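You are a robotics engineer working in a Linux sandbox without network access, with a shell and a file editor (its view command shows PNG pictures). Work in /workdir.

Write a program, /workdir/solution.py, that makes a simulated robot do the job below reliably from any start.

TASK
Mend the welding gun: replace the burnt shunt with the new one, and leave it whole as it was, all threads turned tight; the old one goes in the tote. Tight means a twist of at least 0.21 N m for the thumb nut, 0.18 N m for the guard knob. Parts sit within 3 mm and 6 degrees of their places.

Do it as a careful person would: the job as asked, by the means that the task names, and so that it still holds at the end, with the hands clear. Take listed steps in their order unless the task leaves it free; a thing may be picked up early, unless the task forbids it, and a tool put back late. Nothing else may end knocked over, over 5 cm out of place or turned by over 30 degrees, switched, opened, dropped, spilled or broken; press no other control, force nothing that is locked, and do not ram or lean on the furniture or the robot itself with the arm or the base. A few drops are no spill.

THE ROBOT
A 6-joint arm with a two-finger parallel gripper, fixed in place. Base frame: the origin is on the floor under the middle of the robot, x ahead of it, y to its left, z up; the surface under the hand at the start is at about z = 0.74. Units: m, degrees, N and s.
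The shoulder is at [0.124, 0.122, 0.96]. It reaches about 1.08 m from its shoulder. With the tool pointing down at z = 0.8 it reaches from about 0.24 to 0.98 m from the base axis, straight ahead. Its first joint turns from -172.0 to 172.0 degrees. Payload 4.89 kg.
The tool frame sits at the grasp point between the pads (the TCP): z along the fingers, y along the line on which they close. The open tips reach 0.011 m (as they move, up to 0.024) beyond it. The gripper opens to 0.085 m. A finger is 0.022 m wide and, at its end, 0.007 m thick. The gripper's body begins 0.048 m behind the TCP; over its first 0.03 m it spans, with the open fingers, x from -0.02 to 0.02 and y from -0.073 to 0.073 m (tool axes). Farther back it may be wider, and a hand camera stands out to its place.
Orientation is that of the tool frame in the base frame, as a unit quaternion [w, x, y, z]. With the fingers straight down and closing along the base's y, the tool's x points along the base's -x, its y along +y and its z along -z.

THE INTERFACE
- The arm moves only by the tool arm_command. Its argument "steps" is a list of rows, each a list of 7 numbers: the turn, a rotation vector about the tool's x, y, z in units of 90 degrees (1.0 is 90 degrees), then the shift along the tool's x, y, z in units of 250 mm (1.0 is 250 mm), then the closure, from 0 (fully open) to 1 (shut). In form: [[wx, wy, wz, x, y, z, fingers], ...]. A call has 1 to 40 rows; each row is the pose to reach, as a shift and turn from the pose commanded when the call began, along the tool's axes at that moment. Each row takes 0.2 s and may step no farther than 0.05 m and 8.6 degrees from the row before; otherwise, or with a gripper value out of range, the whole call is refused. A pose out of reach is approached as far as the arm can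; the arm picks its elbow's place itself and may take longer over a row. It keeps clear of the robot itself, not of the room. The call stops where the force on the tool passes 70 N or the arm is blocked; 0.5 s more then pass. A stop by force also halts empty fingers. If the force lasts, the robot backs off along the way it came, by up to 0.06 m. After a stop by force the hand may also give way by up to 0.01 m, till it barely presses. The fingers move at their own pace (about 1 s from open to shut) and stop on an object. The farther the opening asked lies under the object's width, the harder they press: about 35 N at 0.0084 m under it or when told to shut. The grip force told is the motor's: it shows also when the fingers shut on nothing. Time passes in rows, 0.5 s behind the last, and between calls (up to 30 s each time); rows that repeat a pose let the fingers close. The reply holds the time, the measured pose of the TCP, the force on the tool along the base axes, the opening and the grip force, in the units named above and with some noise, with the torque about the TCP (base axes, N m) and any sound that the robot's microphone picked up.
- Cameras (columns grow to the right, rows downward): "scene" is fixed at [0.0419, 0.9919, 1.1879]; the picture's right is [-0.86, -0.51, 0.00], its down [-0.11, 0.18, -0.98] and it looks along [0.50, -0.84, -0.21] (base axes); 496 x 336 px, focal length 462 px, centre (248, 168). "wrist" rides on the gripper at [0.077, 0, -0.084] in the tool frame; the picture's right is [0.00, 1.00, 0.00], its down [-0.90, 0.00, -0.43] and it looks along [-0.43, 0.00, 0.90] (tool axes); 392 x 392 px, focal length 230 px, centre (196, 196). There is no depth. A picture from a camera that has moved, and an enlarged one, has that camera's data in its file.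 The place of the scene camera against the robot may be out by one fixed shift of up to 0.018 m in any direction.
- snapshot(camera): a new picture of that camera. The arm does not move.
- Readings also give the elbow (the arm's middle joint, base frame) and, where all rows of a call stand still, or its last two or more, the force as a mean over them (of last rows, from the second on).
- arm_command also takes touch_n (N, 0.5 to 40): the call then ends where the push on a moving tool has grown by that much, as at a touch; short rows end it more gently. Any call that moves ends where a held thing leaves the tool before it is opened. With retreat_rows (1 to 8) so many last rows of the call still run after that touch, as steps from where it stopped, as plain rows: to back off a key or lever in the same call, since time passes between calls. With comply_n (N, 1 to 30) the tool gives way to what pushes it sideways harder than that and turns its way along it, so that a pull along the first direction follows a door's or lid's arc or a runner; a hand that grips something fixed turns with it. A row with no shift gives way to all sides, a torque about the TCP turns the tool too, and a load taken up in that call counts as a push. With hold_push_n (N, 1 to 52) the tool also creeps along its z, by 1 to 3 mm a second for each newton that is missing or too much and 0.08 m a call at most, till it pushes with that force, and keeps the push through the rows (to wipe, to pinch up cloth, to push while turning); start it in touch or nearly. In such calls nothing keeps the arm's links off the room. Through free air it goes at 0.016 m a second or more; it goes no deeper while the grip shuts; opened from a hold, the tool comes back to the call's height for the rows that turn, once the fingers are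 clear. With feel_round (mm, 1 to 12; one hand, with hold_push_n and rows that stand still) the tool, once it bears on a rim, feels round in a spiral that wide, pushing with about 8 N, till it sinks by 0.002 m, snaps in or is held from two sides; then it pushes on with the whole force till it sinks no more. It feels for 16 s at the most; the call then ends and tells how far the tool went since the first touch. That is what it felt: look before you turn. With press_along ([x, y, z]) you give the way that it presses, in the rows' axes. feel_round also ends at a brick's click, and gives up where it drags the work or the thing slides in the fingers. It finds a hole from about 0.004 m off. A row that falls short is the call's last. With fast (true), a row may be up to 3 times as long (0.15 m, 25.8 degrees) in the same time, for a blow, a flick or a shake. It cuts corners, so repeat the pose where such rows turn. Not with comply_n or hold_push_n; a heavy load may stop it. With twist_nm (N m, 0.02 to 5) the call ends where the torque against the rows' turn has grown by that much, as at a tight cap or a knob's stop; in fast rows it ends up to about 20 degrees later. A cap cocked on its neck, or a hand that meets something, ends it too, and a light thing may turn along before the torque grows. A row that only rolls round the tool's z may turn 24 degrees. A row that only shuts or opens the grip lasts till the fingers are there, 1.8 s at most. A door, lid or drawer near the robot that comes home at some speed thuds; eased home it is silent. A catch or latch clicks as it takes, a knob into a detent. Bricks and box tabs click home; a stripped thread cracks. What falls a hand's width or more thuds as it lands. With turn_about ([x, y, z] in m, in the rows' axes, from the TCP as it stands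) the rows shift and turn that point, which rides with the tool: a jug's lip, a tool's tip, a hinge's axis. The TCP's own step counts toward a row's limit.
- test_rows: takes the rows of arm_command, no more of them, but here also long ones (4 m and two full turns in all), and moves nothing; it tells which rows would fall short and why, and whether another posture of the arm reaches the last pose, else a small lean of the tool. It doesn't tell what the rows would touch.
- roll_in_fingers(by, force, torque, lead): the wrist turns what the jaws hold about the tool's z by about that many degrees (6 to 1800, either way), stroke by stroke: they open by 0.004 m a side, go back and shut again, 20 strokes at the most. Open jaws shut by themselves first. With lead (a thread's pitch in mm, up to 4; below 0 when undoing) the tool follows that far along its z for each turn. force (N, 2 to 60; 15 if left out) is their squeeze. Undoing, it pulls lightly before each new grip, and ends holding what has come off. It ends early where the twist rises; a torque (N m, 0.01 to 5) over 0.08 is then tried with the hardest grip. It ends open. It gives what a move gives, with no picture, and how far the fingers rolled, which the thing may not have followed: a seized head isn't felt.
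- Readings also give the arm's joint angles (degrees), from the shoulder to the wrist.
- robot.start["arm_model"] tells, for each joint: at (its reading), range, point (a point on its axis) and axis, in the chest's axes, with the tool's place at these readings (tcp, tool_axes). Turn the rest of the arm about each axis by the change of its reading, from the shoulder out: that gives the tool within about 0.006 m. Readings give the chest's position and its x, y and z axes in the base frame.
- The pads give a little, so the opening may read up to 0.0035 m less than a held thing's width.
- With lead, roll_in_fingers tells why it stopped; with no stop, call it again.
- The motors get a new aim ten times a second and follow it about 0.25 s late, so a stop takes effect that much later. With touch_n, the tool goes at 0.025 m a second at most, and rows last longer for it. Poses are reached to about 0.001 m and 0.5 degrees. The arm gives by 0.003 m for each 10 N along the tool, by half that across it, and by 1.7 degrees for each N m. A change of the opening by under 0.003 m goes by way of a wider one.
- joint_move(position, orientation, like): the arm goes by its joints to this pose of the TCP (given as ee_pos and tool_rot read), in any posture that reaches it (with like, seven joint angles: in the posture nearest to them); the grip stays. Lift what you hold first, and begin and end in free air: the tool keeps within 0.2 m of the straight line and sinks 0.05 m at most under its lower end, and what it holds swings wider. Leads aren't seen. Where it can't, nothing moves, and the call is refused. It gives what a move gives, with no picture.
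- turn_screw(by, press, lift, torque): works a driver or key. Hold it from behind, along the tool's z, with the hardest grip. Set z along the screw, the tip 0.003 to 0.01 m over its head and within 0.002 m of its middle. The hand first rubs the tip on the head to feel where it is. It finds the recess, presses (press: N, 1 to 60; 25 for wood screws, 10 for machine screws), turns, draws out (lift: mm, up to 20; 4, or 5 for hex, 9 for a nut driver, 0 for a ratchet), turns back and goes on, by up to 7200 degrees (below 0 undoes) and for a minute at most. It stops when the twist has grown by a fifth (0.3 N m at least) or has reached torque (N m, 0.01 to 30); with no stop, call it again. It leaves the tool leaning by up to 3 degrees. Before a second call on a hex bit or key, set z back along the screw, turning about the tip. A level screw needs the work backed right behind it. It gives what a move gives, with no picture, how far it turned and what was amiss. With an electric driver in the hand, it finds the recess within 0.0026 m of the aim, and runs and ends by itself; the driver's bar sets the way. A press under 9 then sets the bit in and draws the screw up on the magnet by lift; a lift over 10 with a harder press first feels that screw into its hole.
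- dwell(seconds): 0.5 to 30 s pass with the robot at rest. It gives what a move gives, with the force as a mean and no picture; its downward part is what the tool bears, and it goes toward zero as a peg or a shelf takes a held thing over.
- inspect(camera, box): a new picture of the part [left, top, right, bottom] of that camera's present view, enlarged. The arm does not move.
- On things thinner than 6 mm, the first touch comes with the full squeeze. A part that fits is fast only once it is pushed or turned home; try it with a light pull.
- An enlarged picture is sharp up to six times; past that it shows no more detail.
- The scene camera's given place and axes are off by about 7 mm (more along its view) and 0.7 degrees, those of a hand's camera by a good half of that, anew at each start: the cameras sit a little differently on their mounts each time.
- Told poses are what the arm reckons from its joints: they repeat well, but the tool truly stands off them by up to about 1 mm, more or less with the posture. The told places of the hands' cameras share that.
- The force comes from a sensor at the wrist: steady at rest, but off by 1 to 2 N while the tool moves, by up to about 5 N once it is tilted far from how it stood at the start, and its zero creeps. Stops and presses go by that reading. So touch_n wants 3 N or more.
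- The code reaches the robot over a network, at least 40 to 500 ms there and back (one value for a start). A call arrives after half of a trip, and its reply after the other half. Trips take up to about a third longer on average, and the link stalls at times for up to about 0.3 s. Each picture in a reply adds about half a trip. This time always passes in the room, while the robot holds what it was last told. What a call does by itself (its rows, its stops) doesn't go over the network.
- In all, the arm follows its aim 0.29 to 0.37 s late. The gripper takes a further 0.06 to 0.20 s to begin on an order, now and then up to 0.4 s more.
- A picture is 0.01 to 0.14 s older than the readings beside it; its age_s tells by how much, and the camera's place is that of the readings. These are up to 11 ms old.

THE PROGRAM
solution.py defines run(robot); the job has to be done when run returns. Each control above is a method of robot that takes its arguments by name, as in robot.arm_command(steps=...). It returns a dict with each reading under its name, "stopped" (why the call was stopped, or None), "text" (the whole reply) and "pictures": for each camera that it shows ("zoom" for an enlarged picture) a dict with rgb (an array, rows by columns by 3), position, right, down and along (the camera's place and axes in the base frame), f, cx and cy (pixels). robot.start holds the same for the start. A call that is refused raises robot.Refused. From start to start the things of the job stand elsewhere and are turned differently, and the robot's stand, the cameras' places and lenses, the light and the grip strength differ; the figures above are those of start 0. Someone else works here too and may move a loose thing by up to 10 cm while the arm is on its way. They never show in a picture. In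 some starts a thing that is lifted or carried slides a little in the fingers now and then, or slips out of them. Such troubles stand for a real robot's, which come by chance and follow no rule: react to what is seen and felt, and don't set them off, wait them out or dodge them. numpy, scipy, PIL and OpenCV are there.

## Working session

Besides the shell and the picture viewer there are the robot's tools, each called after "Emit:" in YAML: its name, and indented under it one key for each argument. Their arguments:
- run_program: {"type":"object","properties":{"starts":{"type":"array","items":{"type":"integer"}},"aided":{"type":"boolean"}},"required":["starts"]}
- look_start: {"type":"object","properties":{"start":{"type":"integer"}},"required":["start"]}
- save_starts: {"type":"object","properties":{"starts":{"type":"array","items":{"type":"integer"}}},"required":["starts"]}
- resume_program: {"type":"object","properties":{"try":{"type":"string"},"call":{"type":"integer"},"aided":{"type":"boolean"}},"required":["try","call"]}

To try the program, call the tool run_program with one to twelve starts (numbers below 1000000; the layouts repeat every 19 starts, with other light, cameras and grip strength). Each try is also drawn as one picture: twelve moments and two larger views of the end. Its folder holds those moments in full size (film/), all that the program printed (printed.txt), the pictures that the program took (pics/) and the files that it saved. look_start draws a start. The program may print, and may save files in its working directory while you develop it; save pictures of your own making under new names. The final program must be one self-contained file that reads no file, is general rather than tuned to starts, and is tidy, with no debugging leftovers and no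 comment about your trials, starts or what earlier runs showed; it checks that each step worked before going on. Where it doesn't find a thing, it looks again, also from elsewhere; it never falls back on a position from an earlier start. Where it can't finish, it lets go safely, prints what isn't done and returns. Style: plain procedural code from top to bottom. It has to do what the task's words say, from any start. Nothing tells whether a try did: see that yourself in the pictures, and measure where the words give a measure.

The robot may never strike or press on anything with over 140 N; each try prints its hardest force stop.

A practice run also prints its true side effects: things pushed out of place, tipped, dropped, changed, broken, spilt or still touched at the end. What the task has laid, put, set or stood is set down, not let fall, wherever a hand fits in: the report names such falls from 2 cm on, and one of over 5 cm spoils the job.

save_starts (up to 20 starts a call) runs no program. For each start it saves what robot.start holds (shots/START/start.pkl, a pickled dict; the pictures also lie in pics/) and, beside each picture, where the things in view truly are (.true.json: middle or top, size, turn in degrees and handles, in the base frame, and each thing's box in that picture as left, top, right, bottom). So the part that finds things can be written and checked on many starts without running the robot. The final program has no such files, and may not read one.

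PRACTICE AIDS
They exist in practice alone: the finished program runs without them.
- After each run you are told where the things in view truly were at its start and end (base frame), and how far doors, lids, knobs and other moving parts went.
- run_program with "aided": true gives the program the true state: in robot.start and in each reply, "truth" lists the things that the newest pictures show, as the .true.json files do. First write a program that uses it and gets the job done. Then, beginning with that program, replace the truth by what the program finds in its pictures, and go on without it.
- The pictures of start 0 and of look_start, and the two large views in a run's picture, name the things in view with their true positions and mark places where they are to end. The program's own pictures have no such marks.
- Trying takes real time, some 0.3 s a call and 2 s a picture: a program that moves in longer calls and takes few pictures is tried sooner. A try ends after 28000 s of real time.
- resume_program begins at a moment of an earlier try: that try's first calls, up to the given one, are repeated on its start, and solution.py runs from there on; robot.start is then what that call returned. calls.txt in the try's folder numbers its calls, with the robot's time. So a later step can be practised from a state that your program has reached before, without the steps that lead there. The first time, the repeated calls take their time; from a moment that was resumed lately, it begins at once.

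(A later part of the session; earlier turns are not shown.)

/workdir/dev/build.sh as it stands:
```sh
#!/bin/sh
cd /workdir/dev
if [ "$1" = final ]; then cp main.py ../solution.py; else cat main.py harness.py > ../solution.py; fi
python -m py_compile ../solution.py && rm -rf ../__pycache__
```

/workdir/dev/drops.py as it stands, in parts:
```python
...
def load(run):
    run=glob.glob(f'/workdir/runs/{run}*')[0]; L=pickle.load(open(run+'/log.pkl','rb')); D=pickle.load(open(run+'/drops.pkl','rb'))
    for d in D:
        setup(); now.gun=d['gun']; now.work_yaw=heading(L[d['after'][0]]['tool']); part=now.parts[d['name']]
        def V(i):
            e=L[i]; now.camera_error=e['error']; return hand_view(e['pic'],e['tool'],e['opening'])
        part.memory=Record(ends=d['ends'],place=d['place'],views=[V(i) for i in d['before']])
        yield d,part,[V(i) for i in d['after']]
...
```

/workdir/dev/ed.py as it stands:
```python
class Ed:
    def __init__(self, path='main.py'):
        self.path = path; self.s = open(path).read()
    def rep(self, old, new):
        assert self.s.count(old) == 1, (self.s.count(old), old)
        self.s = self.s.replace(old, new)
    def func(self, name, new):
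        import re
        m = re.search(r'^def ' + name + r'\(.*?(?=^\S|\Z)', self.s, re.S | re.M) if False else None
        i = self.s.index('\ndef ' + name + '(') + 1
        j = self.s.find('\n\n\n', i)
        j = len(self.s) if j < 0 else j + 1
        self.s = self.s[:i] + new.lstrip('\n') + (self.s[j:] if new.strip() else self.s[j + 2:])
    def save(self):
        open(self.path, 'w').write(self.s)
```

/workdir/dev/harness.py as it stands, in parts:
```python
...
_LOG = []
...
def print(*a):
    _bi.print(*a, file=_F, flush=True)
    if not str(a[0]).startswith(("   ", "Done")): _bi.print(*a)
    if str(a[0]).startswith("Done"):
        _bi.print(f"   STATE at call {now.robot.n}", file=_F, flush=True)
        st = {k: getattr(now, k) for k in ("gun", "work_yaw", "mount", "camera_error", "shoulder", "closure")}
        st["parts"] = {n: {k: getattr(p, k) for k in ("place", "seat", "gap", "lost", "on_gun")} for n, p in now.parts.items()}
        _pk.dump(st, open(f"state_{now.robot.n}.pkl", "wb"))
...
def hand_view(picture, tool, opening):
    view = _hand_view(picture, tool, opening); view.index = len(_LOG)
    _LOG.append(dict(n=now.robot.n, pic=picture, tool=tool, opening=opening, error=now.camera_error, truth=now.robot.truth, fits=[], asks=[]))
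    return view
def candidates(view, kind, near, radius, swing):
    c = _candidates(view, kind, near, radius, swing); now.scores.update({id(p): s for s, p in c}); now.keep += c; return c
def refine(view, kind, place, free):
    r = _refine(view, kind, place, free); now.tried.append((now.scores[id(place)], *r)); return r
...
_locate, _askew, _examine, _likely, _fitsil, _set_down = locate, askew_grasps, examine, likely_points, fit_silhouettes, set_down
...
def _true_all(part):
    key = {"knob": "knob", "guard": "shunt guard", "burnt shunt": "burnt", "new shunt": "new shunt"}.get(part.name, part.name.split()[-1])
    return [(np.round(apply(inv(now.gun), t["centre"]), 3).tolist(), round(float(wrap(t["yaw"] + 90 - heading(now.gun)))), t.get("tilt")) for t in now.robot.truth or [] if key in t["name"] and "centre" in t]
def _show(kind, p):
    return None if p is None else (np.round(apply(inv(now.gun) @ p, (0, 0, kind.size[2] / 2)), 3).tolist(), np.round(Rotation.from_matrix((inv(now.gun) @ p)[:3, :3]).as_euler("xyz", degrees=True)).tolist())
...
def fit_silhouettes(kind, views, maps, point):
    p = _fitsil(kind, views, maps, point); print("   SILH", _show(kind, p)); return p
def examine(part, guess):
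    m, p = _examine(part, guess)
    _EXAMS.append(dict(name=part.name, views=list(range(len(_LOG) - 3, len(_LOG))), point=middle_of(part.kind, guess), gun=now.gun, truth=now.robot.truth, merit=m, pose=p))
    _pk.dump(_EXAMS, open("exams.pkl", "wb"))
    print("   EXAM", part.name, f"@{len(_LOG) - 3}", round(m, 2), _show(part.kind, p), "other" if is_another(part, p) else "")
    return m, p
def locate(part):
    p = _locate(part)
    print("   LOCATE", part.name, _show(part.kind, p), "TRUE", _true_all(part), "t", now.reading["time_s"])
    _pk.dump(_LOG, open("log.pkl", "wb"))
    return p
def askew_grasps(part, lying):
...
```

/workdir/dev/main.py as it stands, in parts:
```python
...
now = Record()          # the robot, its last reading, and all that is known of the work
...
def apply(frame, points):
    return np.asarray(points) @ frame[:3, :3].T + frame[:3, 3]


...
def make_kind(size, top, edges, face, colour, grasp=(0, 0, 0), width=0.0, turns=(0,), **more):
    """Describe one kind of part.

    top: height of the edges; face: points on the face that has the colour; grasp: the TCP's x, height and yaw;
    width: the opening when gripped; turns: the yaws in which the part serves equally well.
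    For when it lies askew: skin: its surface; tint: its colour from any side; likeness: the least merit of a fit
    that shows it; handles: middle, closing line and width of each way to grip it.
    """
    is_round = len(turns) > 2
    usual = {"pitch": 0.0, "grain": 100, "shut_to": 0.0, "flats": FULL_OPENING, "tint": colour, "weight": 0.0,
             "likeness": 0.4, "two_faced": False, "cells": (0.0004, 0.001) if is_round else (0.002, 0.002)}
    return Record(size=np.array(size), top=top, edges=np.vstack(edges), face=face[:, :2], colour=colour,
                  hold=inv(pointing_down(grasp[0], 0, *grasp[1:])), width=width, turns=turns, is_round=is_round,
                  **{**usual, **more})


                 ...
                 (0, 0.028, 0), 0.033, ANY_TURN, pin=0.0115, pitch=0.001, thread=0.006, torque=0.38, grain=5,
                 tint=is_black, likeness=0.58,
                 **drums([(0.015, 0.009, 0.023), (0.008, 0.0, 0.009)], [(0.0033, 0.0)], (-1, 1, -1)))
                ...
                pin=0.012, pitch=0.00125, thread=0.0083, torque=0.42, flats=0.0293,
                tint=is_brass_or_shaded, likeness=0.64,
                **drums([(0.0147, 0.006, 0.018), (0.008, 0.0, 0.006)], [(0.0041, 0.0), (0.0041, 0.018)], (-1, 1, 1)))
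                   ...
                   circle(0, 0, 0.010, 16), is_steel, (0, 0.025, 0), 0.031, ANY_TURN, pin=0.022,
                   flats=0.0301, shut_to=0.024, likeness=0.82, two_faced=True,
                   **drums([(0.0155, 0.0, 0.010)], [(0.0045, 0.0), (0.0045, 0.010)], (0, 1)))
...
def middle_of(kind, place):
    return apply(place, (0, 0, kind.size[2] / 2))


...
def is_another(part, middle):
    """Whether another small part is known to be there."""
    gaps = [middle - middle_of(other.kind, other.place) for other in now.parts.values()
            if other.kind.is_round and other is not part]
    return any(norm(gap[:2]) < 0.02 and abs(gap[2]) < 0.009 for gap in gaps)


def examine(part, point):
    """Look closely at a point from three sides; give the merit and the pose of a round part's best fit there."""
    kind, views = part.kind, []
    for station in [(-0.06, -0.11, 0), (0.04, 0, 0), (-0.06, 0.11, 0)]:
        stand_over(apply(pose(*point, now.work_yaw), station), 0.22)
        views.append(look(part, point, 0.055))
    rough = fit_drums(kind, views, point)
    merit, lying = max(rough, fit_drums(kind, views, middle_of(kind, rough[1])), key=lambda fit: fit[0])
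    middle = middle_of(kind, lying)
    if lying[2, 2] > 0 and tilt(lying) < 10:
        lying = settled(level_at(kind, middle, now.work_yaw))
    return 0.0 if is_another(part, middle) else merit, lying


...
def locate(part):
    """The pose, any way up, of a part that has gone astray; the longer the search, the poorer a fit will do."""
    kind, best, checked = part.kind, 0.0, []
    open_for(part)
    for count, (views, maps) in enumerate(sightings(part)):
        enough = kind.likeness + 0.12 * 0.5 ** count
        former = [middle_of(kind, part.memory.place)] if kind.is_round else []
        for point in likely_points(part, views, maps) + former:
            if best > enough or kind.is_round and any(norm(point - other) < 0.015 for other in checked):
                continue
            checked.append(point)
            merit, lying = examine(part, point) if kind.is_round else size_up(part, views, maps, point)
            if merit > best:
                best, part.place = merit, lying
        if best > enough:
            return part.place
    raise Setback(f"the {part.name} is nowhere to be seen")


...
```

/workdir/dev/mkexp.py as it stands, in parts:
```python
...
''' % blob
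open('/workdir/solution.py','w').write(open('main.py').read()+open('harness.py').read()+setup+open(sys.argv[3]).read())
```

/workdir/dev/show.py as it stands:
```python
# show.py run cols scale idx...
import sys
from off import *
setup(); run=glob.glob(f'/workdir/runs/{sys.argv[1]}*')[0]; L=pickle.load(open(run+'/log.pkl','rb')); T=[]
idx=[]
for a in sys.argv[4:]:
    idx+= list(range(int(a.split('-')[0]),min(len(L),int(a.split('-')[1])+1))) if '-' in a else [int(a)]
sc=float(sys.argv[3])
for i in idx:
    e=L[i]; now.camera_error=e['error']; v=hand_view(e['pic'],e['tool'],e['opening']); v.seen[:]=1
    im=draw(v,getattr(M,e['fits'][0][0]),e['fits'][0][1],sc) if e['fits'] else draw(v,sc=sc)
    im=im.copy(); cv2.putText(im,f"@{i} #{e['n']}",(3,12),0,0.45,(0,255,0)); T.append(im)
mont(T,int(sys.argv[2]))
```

```bash
cd /workdir/dev; cat > e3.py <<'EOF'
from ed import Ed
e = Ed()
e.rep("enough = kind.likeness + 0.12 * 0.5 ** count", "enough = kind.likeness - 0.02 * count")
e.rep('"likeness": 0.4,', '"likeness": 0.47,')
e.rep("likeness=0.58", "likeness=0.69")
e.rep("likeness=0.64", "likeness=0.76")
e.rep("likeness=0.82", "likeness=0.95")
e.rep("likeness: the least merit of a fit\n    that shows it;", "likeness: the merit of a fit\n    that surely shows it;")
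e.save()
h = Ed('harness.py')
h.rep('''    p = _fitsil(kind, views, maps, point); print("   SILH", _show(kind, p)); return p''',
      '''    m, p = _fitsil(kind, views, maps, point); print("   SILH", round(m, 2), _show(kind, p)); return m, p''')
h.rep('''def examine(part, guess):
    m, p = _examine(part, guess)''', '''def examine(part, point):
    m, p = _examine(part, point)''')
h.rep("point=middle_of(part.kind, guess), gun", "point=point, gun")
h.rep('''"other" if is_another(part, p) else "")''', '''"from", np.round(apply(inv(now.gun), point), 3).tolist())''')
h.rep('''    p = _locate(part)
    print("   LOCATE", part.name, _show(part.kind, p), "TRUE", _true_all(part), "t", now.reading["time_s"])
    _pk.dump(_LOG, open("log.pkl", "wb"))
    return p''', '''    p = None
    try: p = _locate(part)
    finally: print("   LOCATE", part.name, _show(part.kind, p), "TRUE", _true_all(part), "t", now.reading["time_s"])
    return p
_lift_out = lift_out
def lift_out(part, height):
    a = now.tool; n = now.robot.n; r = _lift_out(part, height)
    print("   LIFT", r, "calls", now.robot.n - n, "shift", np.round((now.tool - a)[:2, 3], 3).tolist()); return r''')
h.rep('''    _LOG.append(dict(n=now.robot.n, pic=picture, tool=tool, opening=opening, error=now.camera_error, truth=now.robot.truth, fits=[], asks=[]))
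''', '''    _LOG.append(dict(n=now.robot.n, pic=picture, tool=tool, opening=opening, error=now.camera_error, truth=now.robot.truth, fits=[], asks=[]))
    if len(_LOG) > 1:
        with open("log_part.pkl", "ab") as f: _pk.dump(_LOG[-2], f)
        _LOG[-2] = dict(fits=[], asks=[])
''')
h.rep('''        _pk.dump(_LOG, open("log.pkl", "wb"))
''', '''        with open("log_part.pkl", "ab") as f: _pk.dump(_LOG[-1], f)
''')
h.save()
EOF
python e3.py; grep -n "log.pkl" *.py | cut -c1-150; df -h /workdir | tail -1; du -sh ../runs
```

```text
drops.py:5:    run=glob.glob(f'/workdir/runs/{run}*')[0]; L=pickle.load(open(run+'/log.pkl','rb')); D=pickle.load(open(run+'/drops.pkl','rb'))
e3.py:20:    _pk.dump(_LOG, open("log.pkl", "wb"))
e3.py:35:h.rep('''        _pk.dump(_LOG, open("log.pkl", "wb"))
ex10.py:22:    finally: pickle.dump(LOG,open('log.pkl','wb'))
exp1.py:27:        _pk.dump(_LOG, open("log.pkl", "wb"))
exp2.py:22:        _pk.dump(_LOG, open("log.pkl", "wb"))
geo.py:52:def log(run): return {e['name']:e for e in pickle.load(open(f'/workdir/runs/{run}/log.pkl','rb'))}
lm.py:5:    run,names=a.split(':'); L=pickle.load(open(f'/workdir/runs/{run}/log.pkl','rb'))
mkexp.py:35:        _pk.dump(_LOG, open("log.pkl", "wb"))
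mkset.py:12:    try: L=pickle.load(open(run+'/log.pkl','rb'))
show.py:4:setup(); run=glob.glob(f'/workdir/runs/{sys.argv[1]}*')[0]; L=pickle.load(open(run+'/log.pkl','rb')); T=[]
t6.py:2:setup(); L=pickle.load(open('../runs/014_start0/log.pkl','rb')); rng=np.random.default_rng(0)
t7.py:2:setup(); L=pickle.load(open('/workdir/runs/030_start7/log.pkl','rb'))
t_edge.py:47:    L=pickle.load(open(f'/workdir/runs/{run}/log.pkl','rb')); V=[]
/dev/vda        252G  8.6G   73G  11% /
5.9G	../runs
```

```bash
cd /workdir/dev; cat >> off.py <<'EOF'
def load_log(run):
    import os
    if os.path.exists(run+'/log.pkl'): return pickle.load(open(run+'/log.pkl','rb'))
    L=[]
    with open(run+'/log_part.pkl','rb') as f:
        while True:
            try: L.append(pickle.load(f))
            except Exception: return L
EOF
sed -i "s#L=pickle.load(open(run+'/log.pkl','rb'))#L=load_log(run)#" show.py mkset.py; head -5 mkset.py; ./build.sh; echo "_STRESS.update(washer=(0.4,0.3), guard=(0.4,0.5), shunt=(0.4,0.55), nut=(0.2,0.4), knob=(0.3,0.4))" >> ../solution.py; python -m pyflakes main.py 2>/dev/null; tail -3 ../solution.py
```

```text
# gather all drops/exams into compact per-case pickles
import os
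from off import *
os.makedirs('/tmp/set',exist_ok=True)
def key(n): return {"knob": "knob", "guard": "shunt guard", "burnt shunt": "burnt", "new shunt": "new shunt"}.get(n, n.split()[-1])
    finally:
        with open("log_part.pkl", "ab") as f: _pk.dump(_LOG[-1], f)
_STRESS.update(washer=(0.4,0.3), guard=(0.4,0.5), shunt=(0.4,0.55), nut=(0.2,0.4), knob=(0.3,0.4))
```

Emit:
run_program:
  starts: [31,32,33,34,35,36]
  aided: true

```text
start 31: the program ran to its end; ended at 2259 s after 1273 calls; force stops 0; side effects: none; picture: runs/037_start31/film.png
truly, at the start (base frame, m): new shunt middle [0.34, 0.773, 0.761], turned -34.0 degrees; shunt guard middle [0.467, 0.537, 0.844], turned -45.0 degrees; guard knob middle [0.503, 0.501, 0.872], turned -45.0 degrees; burnt shunt middle [0.467, 0.537, 0.831], turned -45.0 degrees; tote top [0.753, 0.366, 0.744], turned -29.0 degrees; tote middle [0.753, 0.366, 0.757], turned -29.0 degrees
truly, at the end (base frame, m): new shunt middle [0.34, 0.773, 0.761], turned -34.0 degrees; pressure washer middle [0.347, 0.417, 0.745], turned -63.0 degrees; pressure washer middle [0.44, 0.659, 0.833], turned -63.0 degrees; shunt guard middle [0.587, 0.204, 0.756], turned -45.0 degrees; thumb nut middle [0.247, 0.486, 0.749], turned -62.0 degrees; thumb nut middle [0.163, 0.572, 0.749], turned -63.0 degrees; guard knob middle [0.417, 0.317, 0.751], turned -46.0 degrees; burnt shunt middle [0.48, 0.486, 0.771], turned -143.0 degrees; tote top [0.753, 0.366, 0.744], turned -29.0 degrees
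DROP burnt shunt at [ 0.01  -0.046  0.151]
Trying again: the burnt shunt was let go on purpose.
DROP burnt shunt at [0.    0.001 0.15 ]
Trying again: the burnt shunt was let go on purpose.
DROP burnt shunt at [ 0.035 -0.161  0.152]
Trying again: the burnt shunt was let go on purpose.
Trying again: the hand met something on its way.
Trying again: the burnt shunt does not stand level yet.
Trying again: the burnt shunt does not stand level yet.
DROP burnt shunt at [-0.016 -0.102  0.15 ]
Stopped: the burnt shunt was let go on purpose. Not done: lay the burnt shunt in the tote; fit the new shunt; fit the rear washer; fit the front washer; fit the rear nut; fit the front nut; fit the guard; fit the knob.

start 32: the program ran to its end; ended at 2013 s after 985 calls; force stops 0; side effects: none; picture: runs/037_start32/film.png
truly, at the start (base frame, m): new shunt middle [0.248, 0.574, 0.761], turned -155.0 degrees; shunt guard middle [0.537, 0.467, 0.844], turned -45.0 degrees; guard knob middle [0.574, 0.43, 0.872], turned -45.0 degrees; burnt shunt middle [0.537, 0.467, 0.831], turned -45.0 degrees; tote top [0.843, 0.226, 0.744], turned -34.0 degrees
truly, at the end (base frame, m): new shunt middle [0.537, 0.467, 0.831], turned 134.0 degrees; shunt guard middle [0.537, 0.467, 0.844], turned -45.0 degrees; guard knob middle [0.574, 0.43, 0.872], turned -55.0 degrees; burnt shunt middle [0.84, 0.226, 0.765], turned 57.0 degrees; tote top [0.843, 0.226, 0.744], turned -34.0 degrees; leaflet middle [0.68, 0.737, 0.873], turned -40.0 degrees
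DROP guard at [-0.17  -0.289  0.152]
Trying again: the guard was let go on purpose.
DROP rear nut at [-0.132  0.066  0.149]
Trying again: the rear nut was let go on purpose.
DROP front washer at [-0.17   0.     0.105]
Trying again: the front washer was let go on purpose.
DROP rear washer at [0.068 0.105 0.088]
Trying again: the rear washer was let go on purpose.

start 33: the program ran to its end; ended at 1846 s after 803 calls; force stops 0; side effects: none; picture: runs/037_start33/film.png
truly, at the start (base frame, m): new shunt middle [0.233, 0.729, 0.761], turned 0.0 degrees; shunt guard middle [0.467, 0.537, 0.844], turned -45.0 degrees; guard knob middle [0.503, 0.501, 0.872], turned -45.0 degrees; tote top [0.782, 0.331, 0.744], turned -48.0 degrees
truly, at the end (base frame, m): new shunt middle [0.233, 0.729, 0.761], turned 0.0 degrees; shunt guard middle [0.467, 0.537, 0.844], turned -45.0 degrees; guard knob middle [0.523, 0.396, 0.761], turned -47.0 degrees; leaflet middle [0.651, 0.803, 0.873], turned -55.0 degrees
DROP knob at [-0.074 -0.079  0.15 ]
Trying again: the knob was let go on purpose.
Trying again: the knob is nowhere to be seen.
Stopped: the knob is nowhere to be seen. Not done: take off the knob; take off the guard; take off the front nut; take off the rear nut; take off the front washer; take off the rear washer; lay the burnt shunt in the tote; fit the new shunt; fit the rear washer; fit the front washer; fit the rear nut; fit the front nut; fit the guard; fit the knob.

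start 34: the program ran to its end; ended at 1011 s after 482 calls; force stops 0; side effects: none; picture: runs/037_start34/film.png
truly, at the start (base frame, m): new shunt middle [0.599, 0.297, 0.761], turned 105.0 degrees; shunt guard middle [0.559, 0.559, 0.844], turned 135.0 degrees; guard knob middle [0.522, 0.595, 0.872], turned 135.0 degrees; burnt shunt middle [0.559, 0.559, 0.831], turned 135.0 degrees; tote top [0.296, 0.749, 0.744], turned 137.0 degrees; leaflet middle [0.274, 0.338, 0.873], turned 134.0 degrees
truly, at the end (base frame, m): new shunt middle [0.602, 0.299, 0.761], turned 104.0 degrees; shunt guard middle [0.559, 0.559, 0.844], turned 135.0 degrees; burnt shunt middle [0.559, 0.559, 0.831], turned 135.0 degrees; tote top [0.296, 0.749, 0.744], turned 137.0 degrees; leaflet middle [0.324, 0.345, 0.873], turned 132.0 degrees; tote middle [0.296, 0.749, 0.757], turned 137.0 degrees
DROP knob at [-0.023  0.226  0.15 ]
Trying again: the knob was let go on purpose.
Trying again: the hand met something on its way.
Trying again: the hand met something on its way.
Trying again: the hand met something on its way.
Trying again: the hand met something on its way.
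Trying again: the hand met something on its way.
Trying again: the hand met something on its way.
Trying again: the hand met something on its way.
Trying again: the hand met something on its way.
Trying again: the hand met something on its way.
Trying again: the hand met something on its way.
Stopped: the hand met something on its way. Not done: take off the knob; take off the guard; take off the front nut; take off the rear nut; take off the front washer; take off the rear washer; lay the burnt shunt in the tote; fit the new shunt; fit the rear washer; fit the front washer; fit the rear nut; fit the front nut; fit the guard; fit the knob.

start 35: the program ran to its end; ended at 4105 s after 2000 calls; force stops 0; side effects: none; picture: runs/037_start35/film.png
truly, at the start (base frame, m): new shunt middle [0.318, 0.535, 0.761], turned -30.0 degrees; shunt guard middle [0.573, 0.502, 0.844], turned -45.0 degrees; guard knob middle [0.61, 0.465, 0.872], turned -45.0 degrees; burnt shunt middle [0.573, 0.502, 0.831], turned -45.0 degrees; tote top [0.862, 0.284, 0.744], turned -17.0 degrees
truly, at the end (base frame, m): shunt guard middle [0.573, 0.503, 0.844], turned -45.0 degrees; guard knob middle [0.466, 0.25, 0.751], turned 133.0 degrees; burnt shunt middle [0.86, 0.285, 0.765], turned 74.0 degrees; tote top [0.862, 0.284, 0.744], turned -17.0 degrees; leaflet middle [0.681, 0.769, 0.873], turned -40.0 degrees
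DROP guard at [-0.162 -0.157  0.151]
Trying again: the guard was let go on purpose.
DROP front washer at [-0.169 -0.     0.019]
Trying again: the front washer was let go on purpose.
Trying again: the burnt shunt slipped out of the fingers.
DROP new shunt at [-0.046  0.058  0.15 ]
Trying again: the new shunt was let go on purpose.
Trying again: the new shunt does not stand level yet.
Trying again: the new shunt does not stand level yet.
Trying again: the new shunt slipped out of the fingers.
Trying again: the knob is not where it was.
Trying again: the knob slipped out of the fingers.
Trying again: the knob does not stand level yet.
Trying again: the knob does not stand level yet.
Trying again: the knob slipped out of the fingers.
Stopped: the knob does not stand level yet. Not done: fit the knob.

start 36: the program ran to its end; ended at 1733 s after 816 calls; force stops 0; side effects: none; picture: runs/037_start36/film.png
truly, at the start (base frame, m): new shunt middle [0.423, 0.258, 0.761], turned 128.0 degrees; shunt guard middle [0.61, -0.05, 0.844], turned -90.0 degrees; guard knob middle [0.61, -0.102, 0.872], turned -90.0 degrees; burnt shunt middle [0.61, -0.05, 0.831], turned -90.0 degrees; tote top [0.79, -0.376, 0.744], turned -110.0 degrees
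truly, at the end (base frame, m): new shunt middle [0.423, 0.258, 0.761], turned 128.0 degrees; shunt guard middle [0.61, -0.05, 0.844], turned -90.0 degrees; guard knob middle [0.423, -0.164, 0.751], turned -93.0 degrees; burnt shunt middle [0.61, -0.05, 0.831], turned -90.0 degrees; tote top [0.79, -0.376, 0.744], turned -110.0 degrees; leaflet middle [0.923, 0.06, 0.873], turned -81.0 degrees
DROP knob at [-0.107 -0.09   0.15 ]
Trying again: the knob was let go on purpose.
Trying again: the knob does not stand level yet.
Trying again: the knob does not stand level yet.
Trying again: the knob does not stand level yet.
Trying again: the knob does not stand level yet.
Stopped: the knob does not stand level yet. Not done: take off the knob; take off the guard; take off the front nut; take off the rear nut; take off the front washer; take off the rear washer; lay the burnt shunt in the tote; fit the new shunt; fit the rear washer; fit the front washer; fit the rear nut; fit the front nut; fit the guard; fit the knob.
```

```bash
cd /workdir; ls -la --time-style=full-iso runs/037_start3*/log.txt | awk '{print $7,$9}'; for s in 36 33; do echo == $s; grep -v "^   #" runs/037_start$s/log.txt | grep -v "^   @\|STATE\|CAL\|HOLD" | cut -c1-200 | head -70; done
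```

```text
03:16:15.333250502 runs/037_start31/log.txt
03:14:39.542273837 runs/037_start32/log.txt
03:05:01.702447874 runs/037_start33/log.txt
02:47:26.845009132 runs/037_start34/log.txt
04:04:48.605985785 runs/037_start35/log.txt
03:02:26.485788164 runs/037_start36/log.txt
== 36
Done: find the gun, the tote and the new shunt.
DROP knob at [-0.107 -0.09   0.15 ]
Trying again: the knob was let go on purpose.
   POINTS knob [[-0.156, -0.127, 0.008], [-0.001, -0.017, 0.134]] TRUE [([-0.154, -0.133, 0.017], -171, 90)]
   EXAM knob @16 0.78 ([-0.153, -0.135, 0.017], [94.0, 0.0, -82.0]) from [-0.156, -0.127, 0.008]
   LOCATE knob ([-0.153, -0.135, 0.017], [94.0, 0.0, -82.0]) TRUE [([-0.154, -0.133, 0.017], -171, 90)] t 204.3
   FETCH knob merit 0.0046 ease 0.0093 tcp [-0.16, -0.136, 0.029] h -172 up [-0.24, 0.0, -0.97] w 0.048 awk 35 stance up [0.87, 0.0, -0.5]
   LIFT True calls 1 shift [0.001, 0.0]
   POINTS knob [[-0.192, -0.118, 0.008], [-0.137, -0.118, 0.015]] TRUE [([-0.189, -0.122, 0.012], 141, 0)]
   EXAM knob @27 0.83 ([-0.19, -0.124, 0.01], [28.0, 0.0, 149.0]) from [-0.192, -0.118, 0.008]
   LOCATE knob ([-0.19, -0.124, 0.01], [28.0, 0.0, 149.0]) TRUE [([-0.189, -0.122, 0.012], 141, 0)] t 312.7
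   FETCH knob merit 0.0079 ease 0.0095 tcp [-0.185, -0.122, 0.028] h 101 up [0.0, -0.33, -0.95] w 0.048 awk 13 stance up [0.21, 0.0, -0.98]
   LIFT True calls 2 shift [0.0, -0.001]
   POINTS knob [] TRUE [([-0.187, -0.113, 0.012], 161, 0)]
   EXAM knob @38 0.83 ([-0.185, -0.115, 0.013], [31.0, 0.0, -109.0]) from [-0.19, -0.124, 0.01]
   LOCATE knob ([-0.185, -0.115, 0.013], [31.0, 0.0, -109.0]) TRUE [([-0.187, -0.113, 0.012], 161, 0)] t 417.1
   FETCH knob merit 0.0079 ease 0.0098 tcp [-0.188, -0.115, 0.028] h 148 up [0.0, 0.13, -0.99] w 0.048 awk 15 stance up [0.34, 0.0, -0.94]
   LIFT True calls 1 shift [-0.0, 0.001]
Trying again: the knob does not stand level yet.
   POINTS knob [] TRUE [([-0.195, -0.114, 0.012], 135, 0)]
   EXAM knob @49 0.84 ([-0.192, -0.113, 0.012], [23.0, 0.0, -49.0]) from [-0.185, -0.115, 0.013]
   LOCATE knob ([-0.192, -0.113, 0.012], [23.0, 0.0, -49.0]) TRUE [([-0.195, -0.114, 0.012], 135, 0)] t 520.3
   FETCH knob merit 0.0082 ease 0.0096 tcp [-0.195, -0.118, 0.03] h 163 up [0.0, 0.33, -0.94] w 0.048 awk 11 stance up [0.07, 0.0, -1.0]
   LIFT True calls 2 shift [-0.001, -0.001]
   POINTS knob [] TRUE [([-0.195, -0.12, 0.012], 94, 0)]
   EXAM knob @60 0.82 ([-0.194, -0.119, 0.015], [27.0, 0.0, -45.0]) from [-0.192, -0.113, 0.012]
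   LOCATE knob ([-0.194, -0.119, 0.015], [27.0, 0.0, -45.0]) TRUE [([-0.195, -0.12, 0.012], 94, 0)] t 625.9
   FETCH knob merit 0.0077 ease 0.0094 tcp [-0.195, -0.124, 0.033] h -176 up [0.0, 0.32, -0.95] w 0.048 awk 13 stance up [0.21, 0.0, -0.98]
   LIFT True calls 1 shift [-0.0, -0.001]
   POINTS knob [] TRUE [([-0.197, -0.118, 0.012], 33, 0)]
   EXAM knob @71 0.83 ([-0.196, -0.12, 0.01], [28.0, 0.0, -172.0]) from [-0.194, -0.119, 0.015]
   LOCATE knob ([-0.196, -0.12, 0.01], [28.0, 0.0, -172.0]) TRUE [([-0.197, -0.118, 0.012], 33, 0)] t 726.9
   FETCH knob merit 0.0082 ease 0.0099 tcp [-0.193, -0.115, 0.028] h 139 up [0.0, -0.33, -0.94] w 0.048 awk 13 stance up [0.21, 0.0, -0.98]
   LIFT True calls 2 shift [-0.0, -0.0]
Trying again: the knob does not stand level yet.
   POINTS knob [] TRUE [([-0.186, -0.114, 0.012], 14, 0)]
   EXAM knob @82 0.85 ([-0.184, -0.112, 0.016], [34.0, 0.0, -45.0]) from [-0.196, -0.12, 0.01]
   LOCATE knob ([-0.184, -0.112, 0.016], [34.0, 0.0, -45.0]) TRUE [([-0.186, -0.114, 0.012], 14, 0)] t 835.2
   FETCH knob merit 0.0074 ease 0.0093 tcp [-0.185, -0.117, 0.033] h -161 up [0.0, 0.28, -0.96] w 0.048 awk 15 stance up [0.34, 0.0, -0.94]
   LIFT True calls 1 shift [0.001, 0.0]
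   POINTS knob [] TRUE [([-0.197, -0.115, 0.012], -62, 0)]
   EXAM knob @93 0.83 ([-0.195, -0.113, 0.014], [30.0, 0.0, -51.0]) from [-0.184, -0.112, 0.016]
   LOCATE knob ([-0.195, -0.113, 0.014], [30.0, 0.0, -51.0]) TRUE [([-0.197, -0.115, 0.012], -62, 0)] t 934.5
   FETCH knob merit 0.0077 ease 0.0095 tcp [-0.197, -0.119, 0.033] h 178 up [0.0, 0.35, -0.94] w 0.048 awk 13 stance up [0.21, 0.0, -0.98]
   LIFT True calls 1 shift [0.0, -0.0]
   POINTS knob [] TRUE [([-0.196, -0.117, 0.012], -112, 0)]
   EXAM knob @104 0.83 ([-0.195, -0.119, 0.01], [23.0, 0.0, -176.0]) from [-0.195, -0.113, 0.014]
   LOCATE knob ([-0.195, -0.119, 0.01], [23.0, 0.0, -176.0]) TRUE [([-0.196, -0.117, 0.012], -112, 0)] t 1032.1
   FETCH knob merit 0.0085 ease 0.01 tcp [-0.193, -0.113, 0.028] h 151 up [0.0, -0.34, -0.94] w 0.048 awk 11 stance up [0.07, 0.0, -1.0]
   LIFT True calls 2 shift [-0.0, -0.0]
Trying again: the knob does not stand level yet.
   POINTS knob [] TRUE [([-0.188, -0.115, 0.012], -144, 0)]
   EXAM knob @115 0.84 ([-0.186, -0.114, 0.014], [30.0, 0.0, -55.0]) from [-0.195, -0.119, 0.01]
   LOCATE knob ([-0.186, -0.114, 0.014], [30.0, 0.0, -55.0]) TRUE [([-0.188, -0.115, 0.012], -144, 0)] t 1136.3
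   FETCH knob merit 0.0077 ease 0.0095 tcp [-0.188, -0.12, 0.033] h 174 up [0.0, 0.35, -0.94] w 0.048 awk 13 stance up [0.21, 0.0, -0.98]
   LIFT True calls 1 shift [-0.001, 0.001]
   POINTS knob [] TRUE [([-0.198, -0.119, 0.012], 165, 0)]
   EXAM knob @126 0.84 ([-0.196, -0.12, 0.01], [25.0, 0.0, 179.0]) from [-0.186, -0.114, 0.014]
   LOCATE knob ([-0.196, -0.12, 0.01], [25.0, 0.0, 179.0]) TRUE [([-0.198, -0.119, 0.012], 165, 0)] t 1235.6
   FETCH knob merit 0.0083 ease 0.01 tcp [-0.194, -0.115, 0.028] h 147 up [0.0, -0.36, -0.93] w 0.048 awk 11 stance up [0.07, 0.0, -1.0]
   LIFT True calls 2 shift [0.0, -0.001]
   POINTS knob [] TRUE [([-0.187, -0.115, 0.012], 139, 0)]
   EXAM knob @137 0.84 ([-0.185, -0.115, 0.01], [24.0, 0.0, -82.0]) from [-0.196, -0.12, 0.01]
   LOCATE knob ([-0.185, -0.115, 0.01], [24.0, 0.0, -82.0]) TRUE [([-0.187, -0.115, 0.012], 139, 0)] t 1337.2
   FETCH knob merit 0.008 ease 0.0097 tcp [-0.187, -0.118, 0.025] h 160 up [0.0, 0.2, -0.98] w 0.048 awk 13 stance up [0.21, 0.0, -0.98]
   LIFT True calls 2 shift [0.0, -0.0]
Trying again: the knob does not stand level yet.
   POINTS knob [] TRUE [([-0.196, -0.117, 0.012], 102, 0)]
   EXAM knob @148 0.82 ([-0.193, -0.119, 0.01], [25.0, 0.0, -165.0]) from [-0.185, -0.115, 0.01]
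   LOCATE knob ([-0.193, -0.119, 0.01], [25.0, 0.0, -165.0]) TRUE [([-0.196, -0.117, 0.012], 102, 0)] t 1441.3
== 33
Done: find the gun, the tote and the new shunt.
DROP knob at [-0.074 -0.079  0.15 ]
Trying again: the knob was let go on purpose.
   POINTS knob [[-0.071, -0.137, 0.022]] TRUE [([-0.061, -0.14, 0.021], -2, 0)]
   EXAM knob @16 0.49 ([-0.074, -0.134, 0.037], [94.0, 0.0, -91.0]) from [-0.071, -0.137, 0.022]
   EXAM knob @19 0.48 ([-0.016, -0.051, 0.108], [93.0, -0.0, -90.0]) from [-0.0, -0.052, 0.133]
   POINTS knob [[0.056, -0.229, 0.029]] TRUE [([-0.061, -0.14, 0.021], -2, 0)]
   EXAM knob @22 0.3 ([0.026, -0.196, 0.027], [116.0, 0.0, 1.0]) from [0.056, -0.229, 0.029]
   POINTS knob [[0.028, -0.202, 0.078]] TRUE [([-0.061, -0.14, 0.021], -2, 0)]
   EXAM knob @29 0.39 ([0.023, -0.153, 0.063], [78.0, 0.0, -1.0]) from [0.028, -0.202, 0.078]
   POINTS knob [[-0.027, -0.228, 0.043], [0.037, -0.199, 0.085], [-0.052, -0.196, 0.085], [0.001, -0.256, 0.008]] TRUE [([-0.061, -0.14, 0.021], -2, 0)]
   EXAM knob @36 0.32 ([-0.028, -0.197, 0.027], [116.0, 0.0, 1.0]) from [-0.027, -0.228, 0.043]
   EXAM knob @39 0.59 ([-0.043, -0.163, 0.053], [60.0, 0.0, 179.0]) from [-0.052, -0.196, 0.085]
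   EXAM knob @42 0.08 ([0.026, -0.268, 0.017], [32.0, 0.0, 22.0]) from [0.001, -0.256, 0.008]
   POINTS knob [[0.028, 0.221, 0.008]] TRUE [([-0.061, -0.14, 0.021], -2, 0)]
   EXAM knob @49 0.4 ([0.026, 0.173, 0.015], [131.0, -0.0, -159.0]) from [0.028, 0.221, 0.008]
   POINTS knob [[-0.303, 0.707, 0.008], [-0.321, 0.506, 0.008]] TRUE [([-0.061, -0.14, 0.021], -2, 0)]
   LOCATE knob ([-0.043, -0.163, 0.053], [60.0, 0.0, 179.0]) TRUE [([-0.061, -0.14, 0.021], -2, 0)] t 505.3
   FETCH knob merit -0.0096 ease -0.0005 tcp [-0.038, -0.154, 0.074] h 99 up [0.23, -0.43, -0.87] w 0.048 awk 26 stance up [0.87, 0.0, -0.5]
   POINTS knob [[-0.072, -0.136, 0.022]] TRUE [([-0.061, -0.14, 0.021], -2, 0)]
   EXAM knob @64 0.5 ([-0.074, -0.134, 0.038], [94.0, 0.0, -92.0]) from [-0.072, -0.136, 0.022]
   EXAM knob @67 0.46 ([-0.022, -0.044, 0.123], [111.0, 0.0, -83.0]) from [-0.0, -0.052, 0.133]
   POINTS knob [] TRUE [([-0.061, -0.14, 0.021], -2, 0)]
   POINTS knob [[0.024, -0.199, 0.085]] TRUE [([-0.061, -0.14, 0.021], -2, 0)]
   EXAM knob @74 0.39 ([0.019, -0.147, 0.079], [116.0, -0.0, 16.0]) from [0.024, -0.199, 0.085]
   POINTS knob [[-0.037, -0.21, 0.064], [-0.009, -0.245, 0.022], [-0.062, -0.178, 0.106], [0.047, -0.217, 0.05]] TRUE [([-0.061, -0.14, 0.021], -2, 0)]
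   EXAM knob @81 0.35 ([-0.074, -0.194, 0.039], [133.0, 0.0, -10.0]) from [-0.037, -0.21, 0.064]
   EXAM knob @84 0.27 ([-0.014, -0.194, 0.022], [118.0, 0.0, 16.0]) from [-0.009, -0.245, 0.022]
   EXAM knob @87 0.35 ([-0.057, -0.158, 0.082], [84.0, 0.0, 88.0]) from [-0.062, -0.178, 0.106]
   EXAM knob @90 0.33 ([0.01, -0.196, 0.026], [116.0, -0.0, -0.0]) from [0.047, -0.217, 0.05]
   POINTS knob [[0.028, 0.22, 0.008], [-0.117, 0.096, 0.008]] TRUE [([-0.061, -0.14, 0.021], -2, 0)]
   EXAM knob @97 0.41 ([0.025, 0.174, 0.013], [114.0, 0.0, -130.0]) from [0.028, 0.22, 0.008]
   EXAM knob @100 0.52 ([-0.093, 0.124, 0.034], [98.0, 0.0, -90.0]) from [-0.117, 0.096, 0.008]
   POINTS knob [[-0.299, 0.704, 0.015], [-0.416, 0.192, 0.008], [-0.32, 0.506, 0.008]] TRUE [([-0.061, -0.14, 0.021], -2, 0)]
   EXAM knob @107 0.15 ([-0.327, 0.709, 0.01], [160.0, 0.0, -175.0]) from [-0.299, 0.704, 0.015]
   EXAM knob @110 0.31 ([-0.461, 0.186, 0.01], [92.0, 0.0, 88.0]) from [-0.416, 0.192, 0.008]
   EXAM knob @113 0.03 ([-0.323, 0.541, 0.03], [35.0, 0.0, 23.0]) from [-0.32, 0.506, 0.008]
   POINTS knob [[0.483, -0.356, 0.008], [0.487, -0.395, 0.008], [-0.09, -0.208, 0.008], [0.522, -0.353, 0.008]] TRUE [([-0.061, -0.14, 0.021], -2, 0)]
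   EXAM knob @120 0.25 ([0.542, -0.353, 0.027], [148.0, 0.0, -89.0]) from [0.483, -0.356, 0.008]
   EXAM knob @123 0.18 ([0.524, -0.372, 0.032], [151.0, -0.0, 103.0]) from [0.487, -0.395, 0.008]
   EXAM knob @126 0.46 ([-0.077, -0.178, 0.027], [124.0, 0.0, -95.0]) from [-0.09, -0.208, 0.008]
   EXAM knob @129 0.27 ([0.544, -0.355, 0.025], [146.0, 0.0, -90.0]) from [0.522, -0.353, 0.008]
   POINTS knob [[-0.006, -0.236, 0.043], [-0.041, -0.703, 0.015], [0.178, -0.455, 0.008], [0.14, -0.437, 0.043]] TRUE [([-0.061, -0.14, 0.021], -2, 0)]
   EXAM knob @136 0.32 ([-0.026, -0.195, 0.024], [120.0, 0.0, 1.0]) from [-0.006, -0.236, 0.043]
   EXAM knob @139 0.17 ([-0.04, -0.744, 0.042], [75.0, -0.0, 90.0]) from [-0.041, -0.703, 0.015]
   EXAM knob @142 0.06 ([0.142, -0.47, 0.027], [54.0, 0.0, -174.0]) from [0.178, -0.455, 0.008]
   EXAM knob @145 0.12 ([0.116, -0.462, 0.022], [35.0, 0.0, -137.0]) from [0.14, -0.437, 0.043]
   LOCATE knob None TRUE [([-0.061, -0.14, 0.021], -2, 0)] t 1202.4
Trying again: the knob is nowhere to be seen.
   POINTS knob [[-0.072, -0.137, 0.022]] TRUE [([-0.061, -0.14, 0.021], -2, 0)]
   EXAM knob @152 0.51 ([-0.074, -0.134, 0.038], [94.0, 0.0, -91.0]) from [-0.072, -0.137, 0.022]
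   EXAM knob @155 0.5 ([0.017, -0.046, 0.117], [80.0, 0.0, 90.0]) from [-0.0, -0.052, 0.133]
   POINTS knob [] TRUE [([-0.061, -0.14, 0.021], -2, 0)]
   POINTS knob [[0.021, -0.196, 0.092]] TRUE [([-0.061, -0.14, 0.021], -2, 0)]
   EXAM knob @162 0.38 ([0.023, -0.144, 0.089], [116.0, -0.0, 17.0]) from [0.021, -0.196, 0.092]
   POINTS knob [[-0.038, -0.21, 0.064], [-0.062, -0.178, 0.106], [-0.006, -0.249, 0.015], [0.047, -0.217, 0.05]] TRUE [([-0.061, -0.14, 0.021], -2, 0)]
   EXAM knob @169 0.35 ([-0.074, -0.193, 0.042], [133.0, 0.0, -9.0]) from [-0.038, -0.21, 0.064]
   EXAM knob @172 0.31 ([-0.053, -0.158, 0.129], [100.0, 0.0, 31.0]) from [-0.062, -0.178, 0.106]
   EXAM knob @175 0.27 ([0.003, -0.196, 0.015], [120.0, 0.0, 10.0]) from [-0.006, -0.249, 0.015]
   EXAM knob @178 0.32 ([0.01, -0.197, 0.028], [116.0, 0.0, 1.0]) from [0.047, -0.217, 0.05]
   POINTS knob [[0.028, 0.22, 0.008], [0.119, 0.736, 0.015]] TRUE [([-0.061, -0.14, 0.021], -2, 0)]
   EXAM knob @185 0.42 ([0.024, 0.174, 0.015], [114.0, 0.0, -131.0]) from [0.028, 0.22, 0.008]
   EXAM knob @188 0.1 ([0.125, 0.706, 0.012], [0.0, 0.0, 180.0]) from [0.119, 0.736, 0.015]
   POINTS knob [[-0.299, 0.704, 0.015], [-0.32, 0.506, 0.008]] TRUE [([-0.061, -0.14, 0.021], -2, 0)]
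   EXAM knob @195 0.15 ([-0.327, 0.709, 0.01], [160.0, -0.0, -174.0]) from [-0.299, 0.704, 0.015]
   EXAM knob @198 0.03 ([-0.327, 0.527, 0.029], [28.0, 0.0, 114.0]) from [-0.32, 0.506, 0.008]
   POINTS knob [[0.476, -0.378, 0.015], [0.486, -0.339, 0.008], [0.515, -0.367, 0.008], [-0.09, -0.208, 0.008]] TRUE [([-0.061, -0.14, 0.021], -2, 0)]
   EXAM knob @205 0.23 ([0.502, -0.354, 0.052], [151.0, 0.0, -91.0]) from [0.476, -0.378, 0.015]
   EXAM knob @208 0.25 ([0.531, -0.356, 0.033], [146.0, -0.0, -89.0]) from [0.486, -0.339, 0.008]
   EXAM knob @211 0.26 ([0.548, -0.352, 0.023], [148.0, 0.0, -88.0]) from [0.515, -0.367, 0.008]
```

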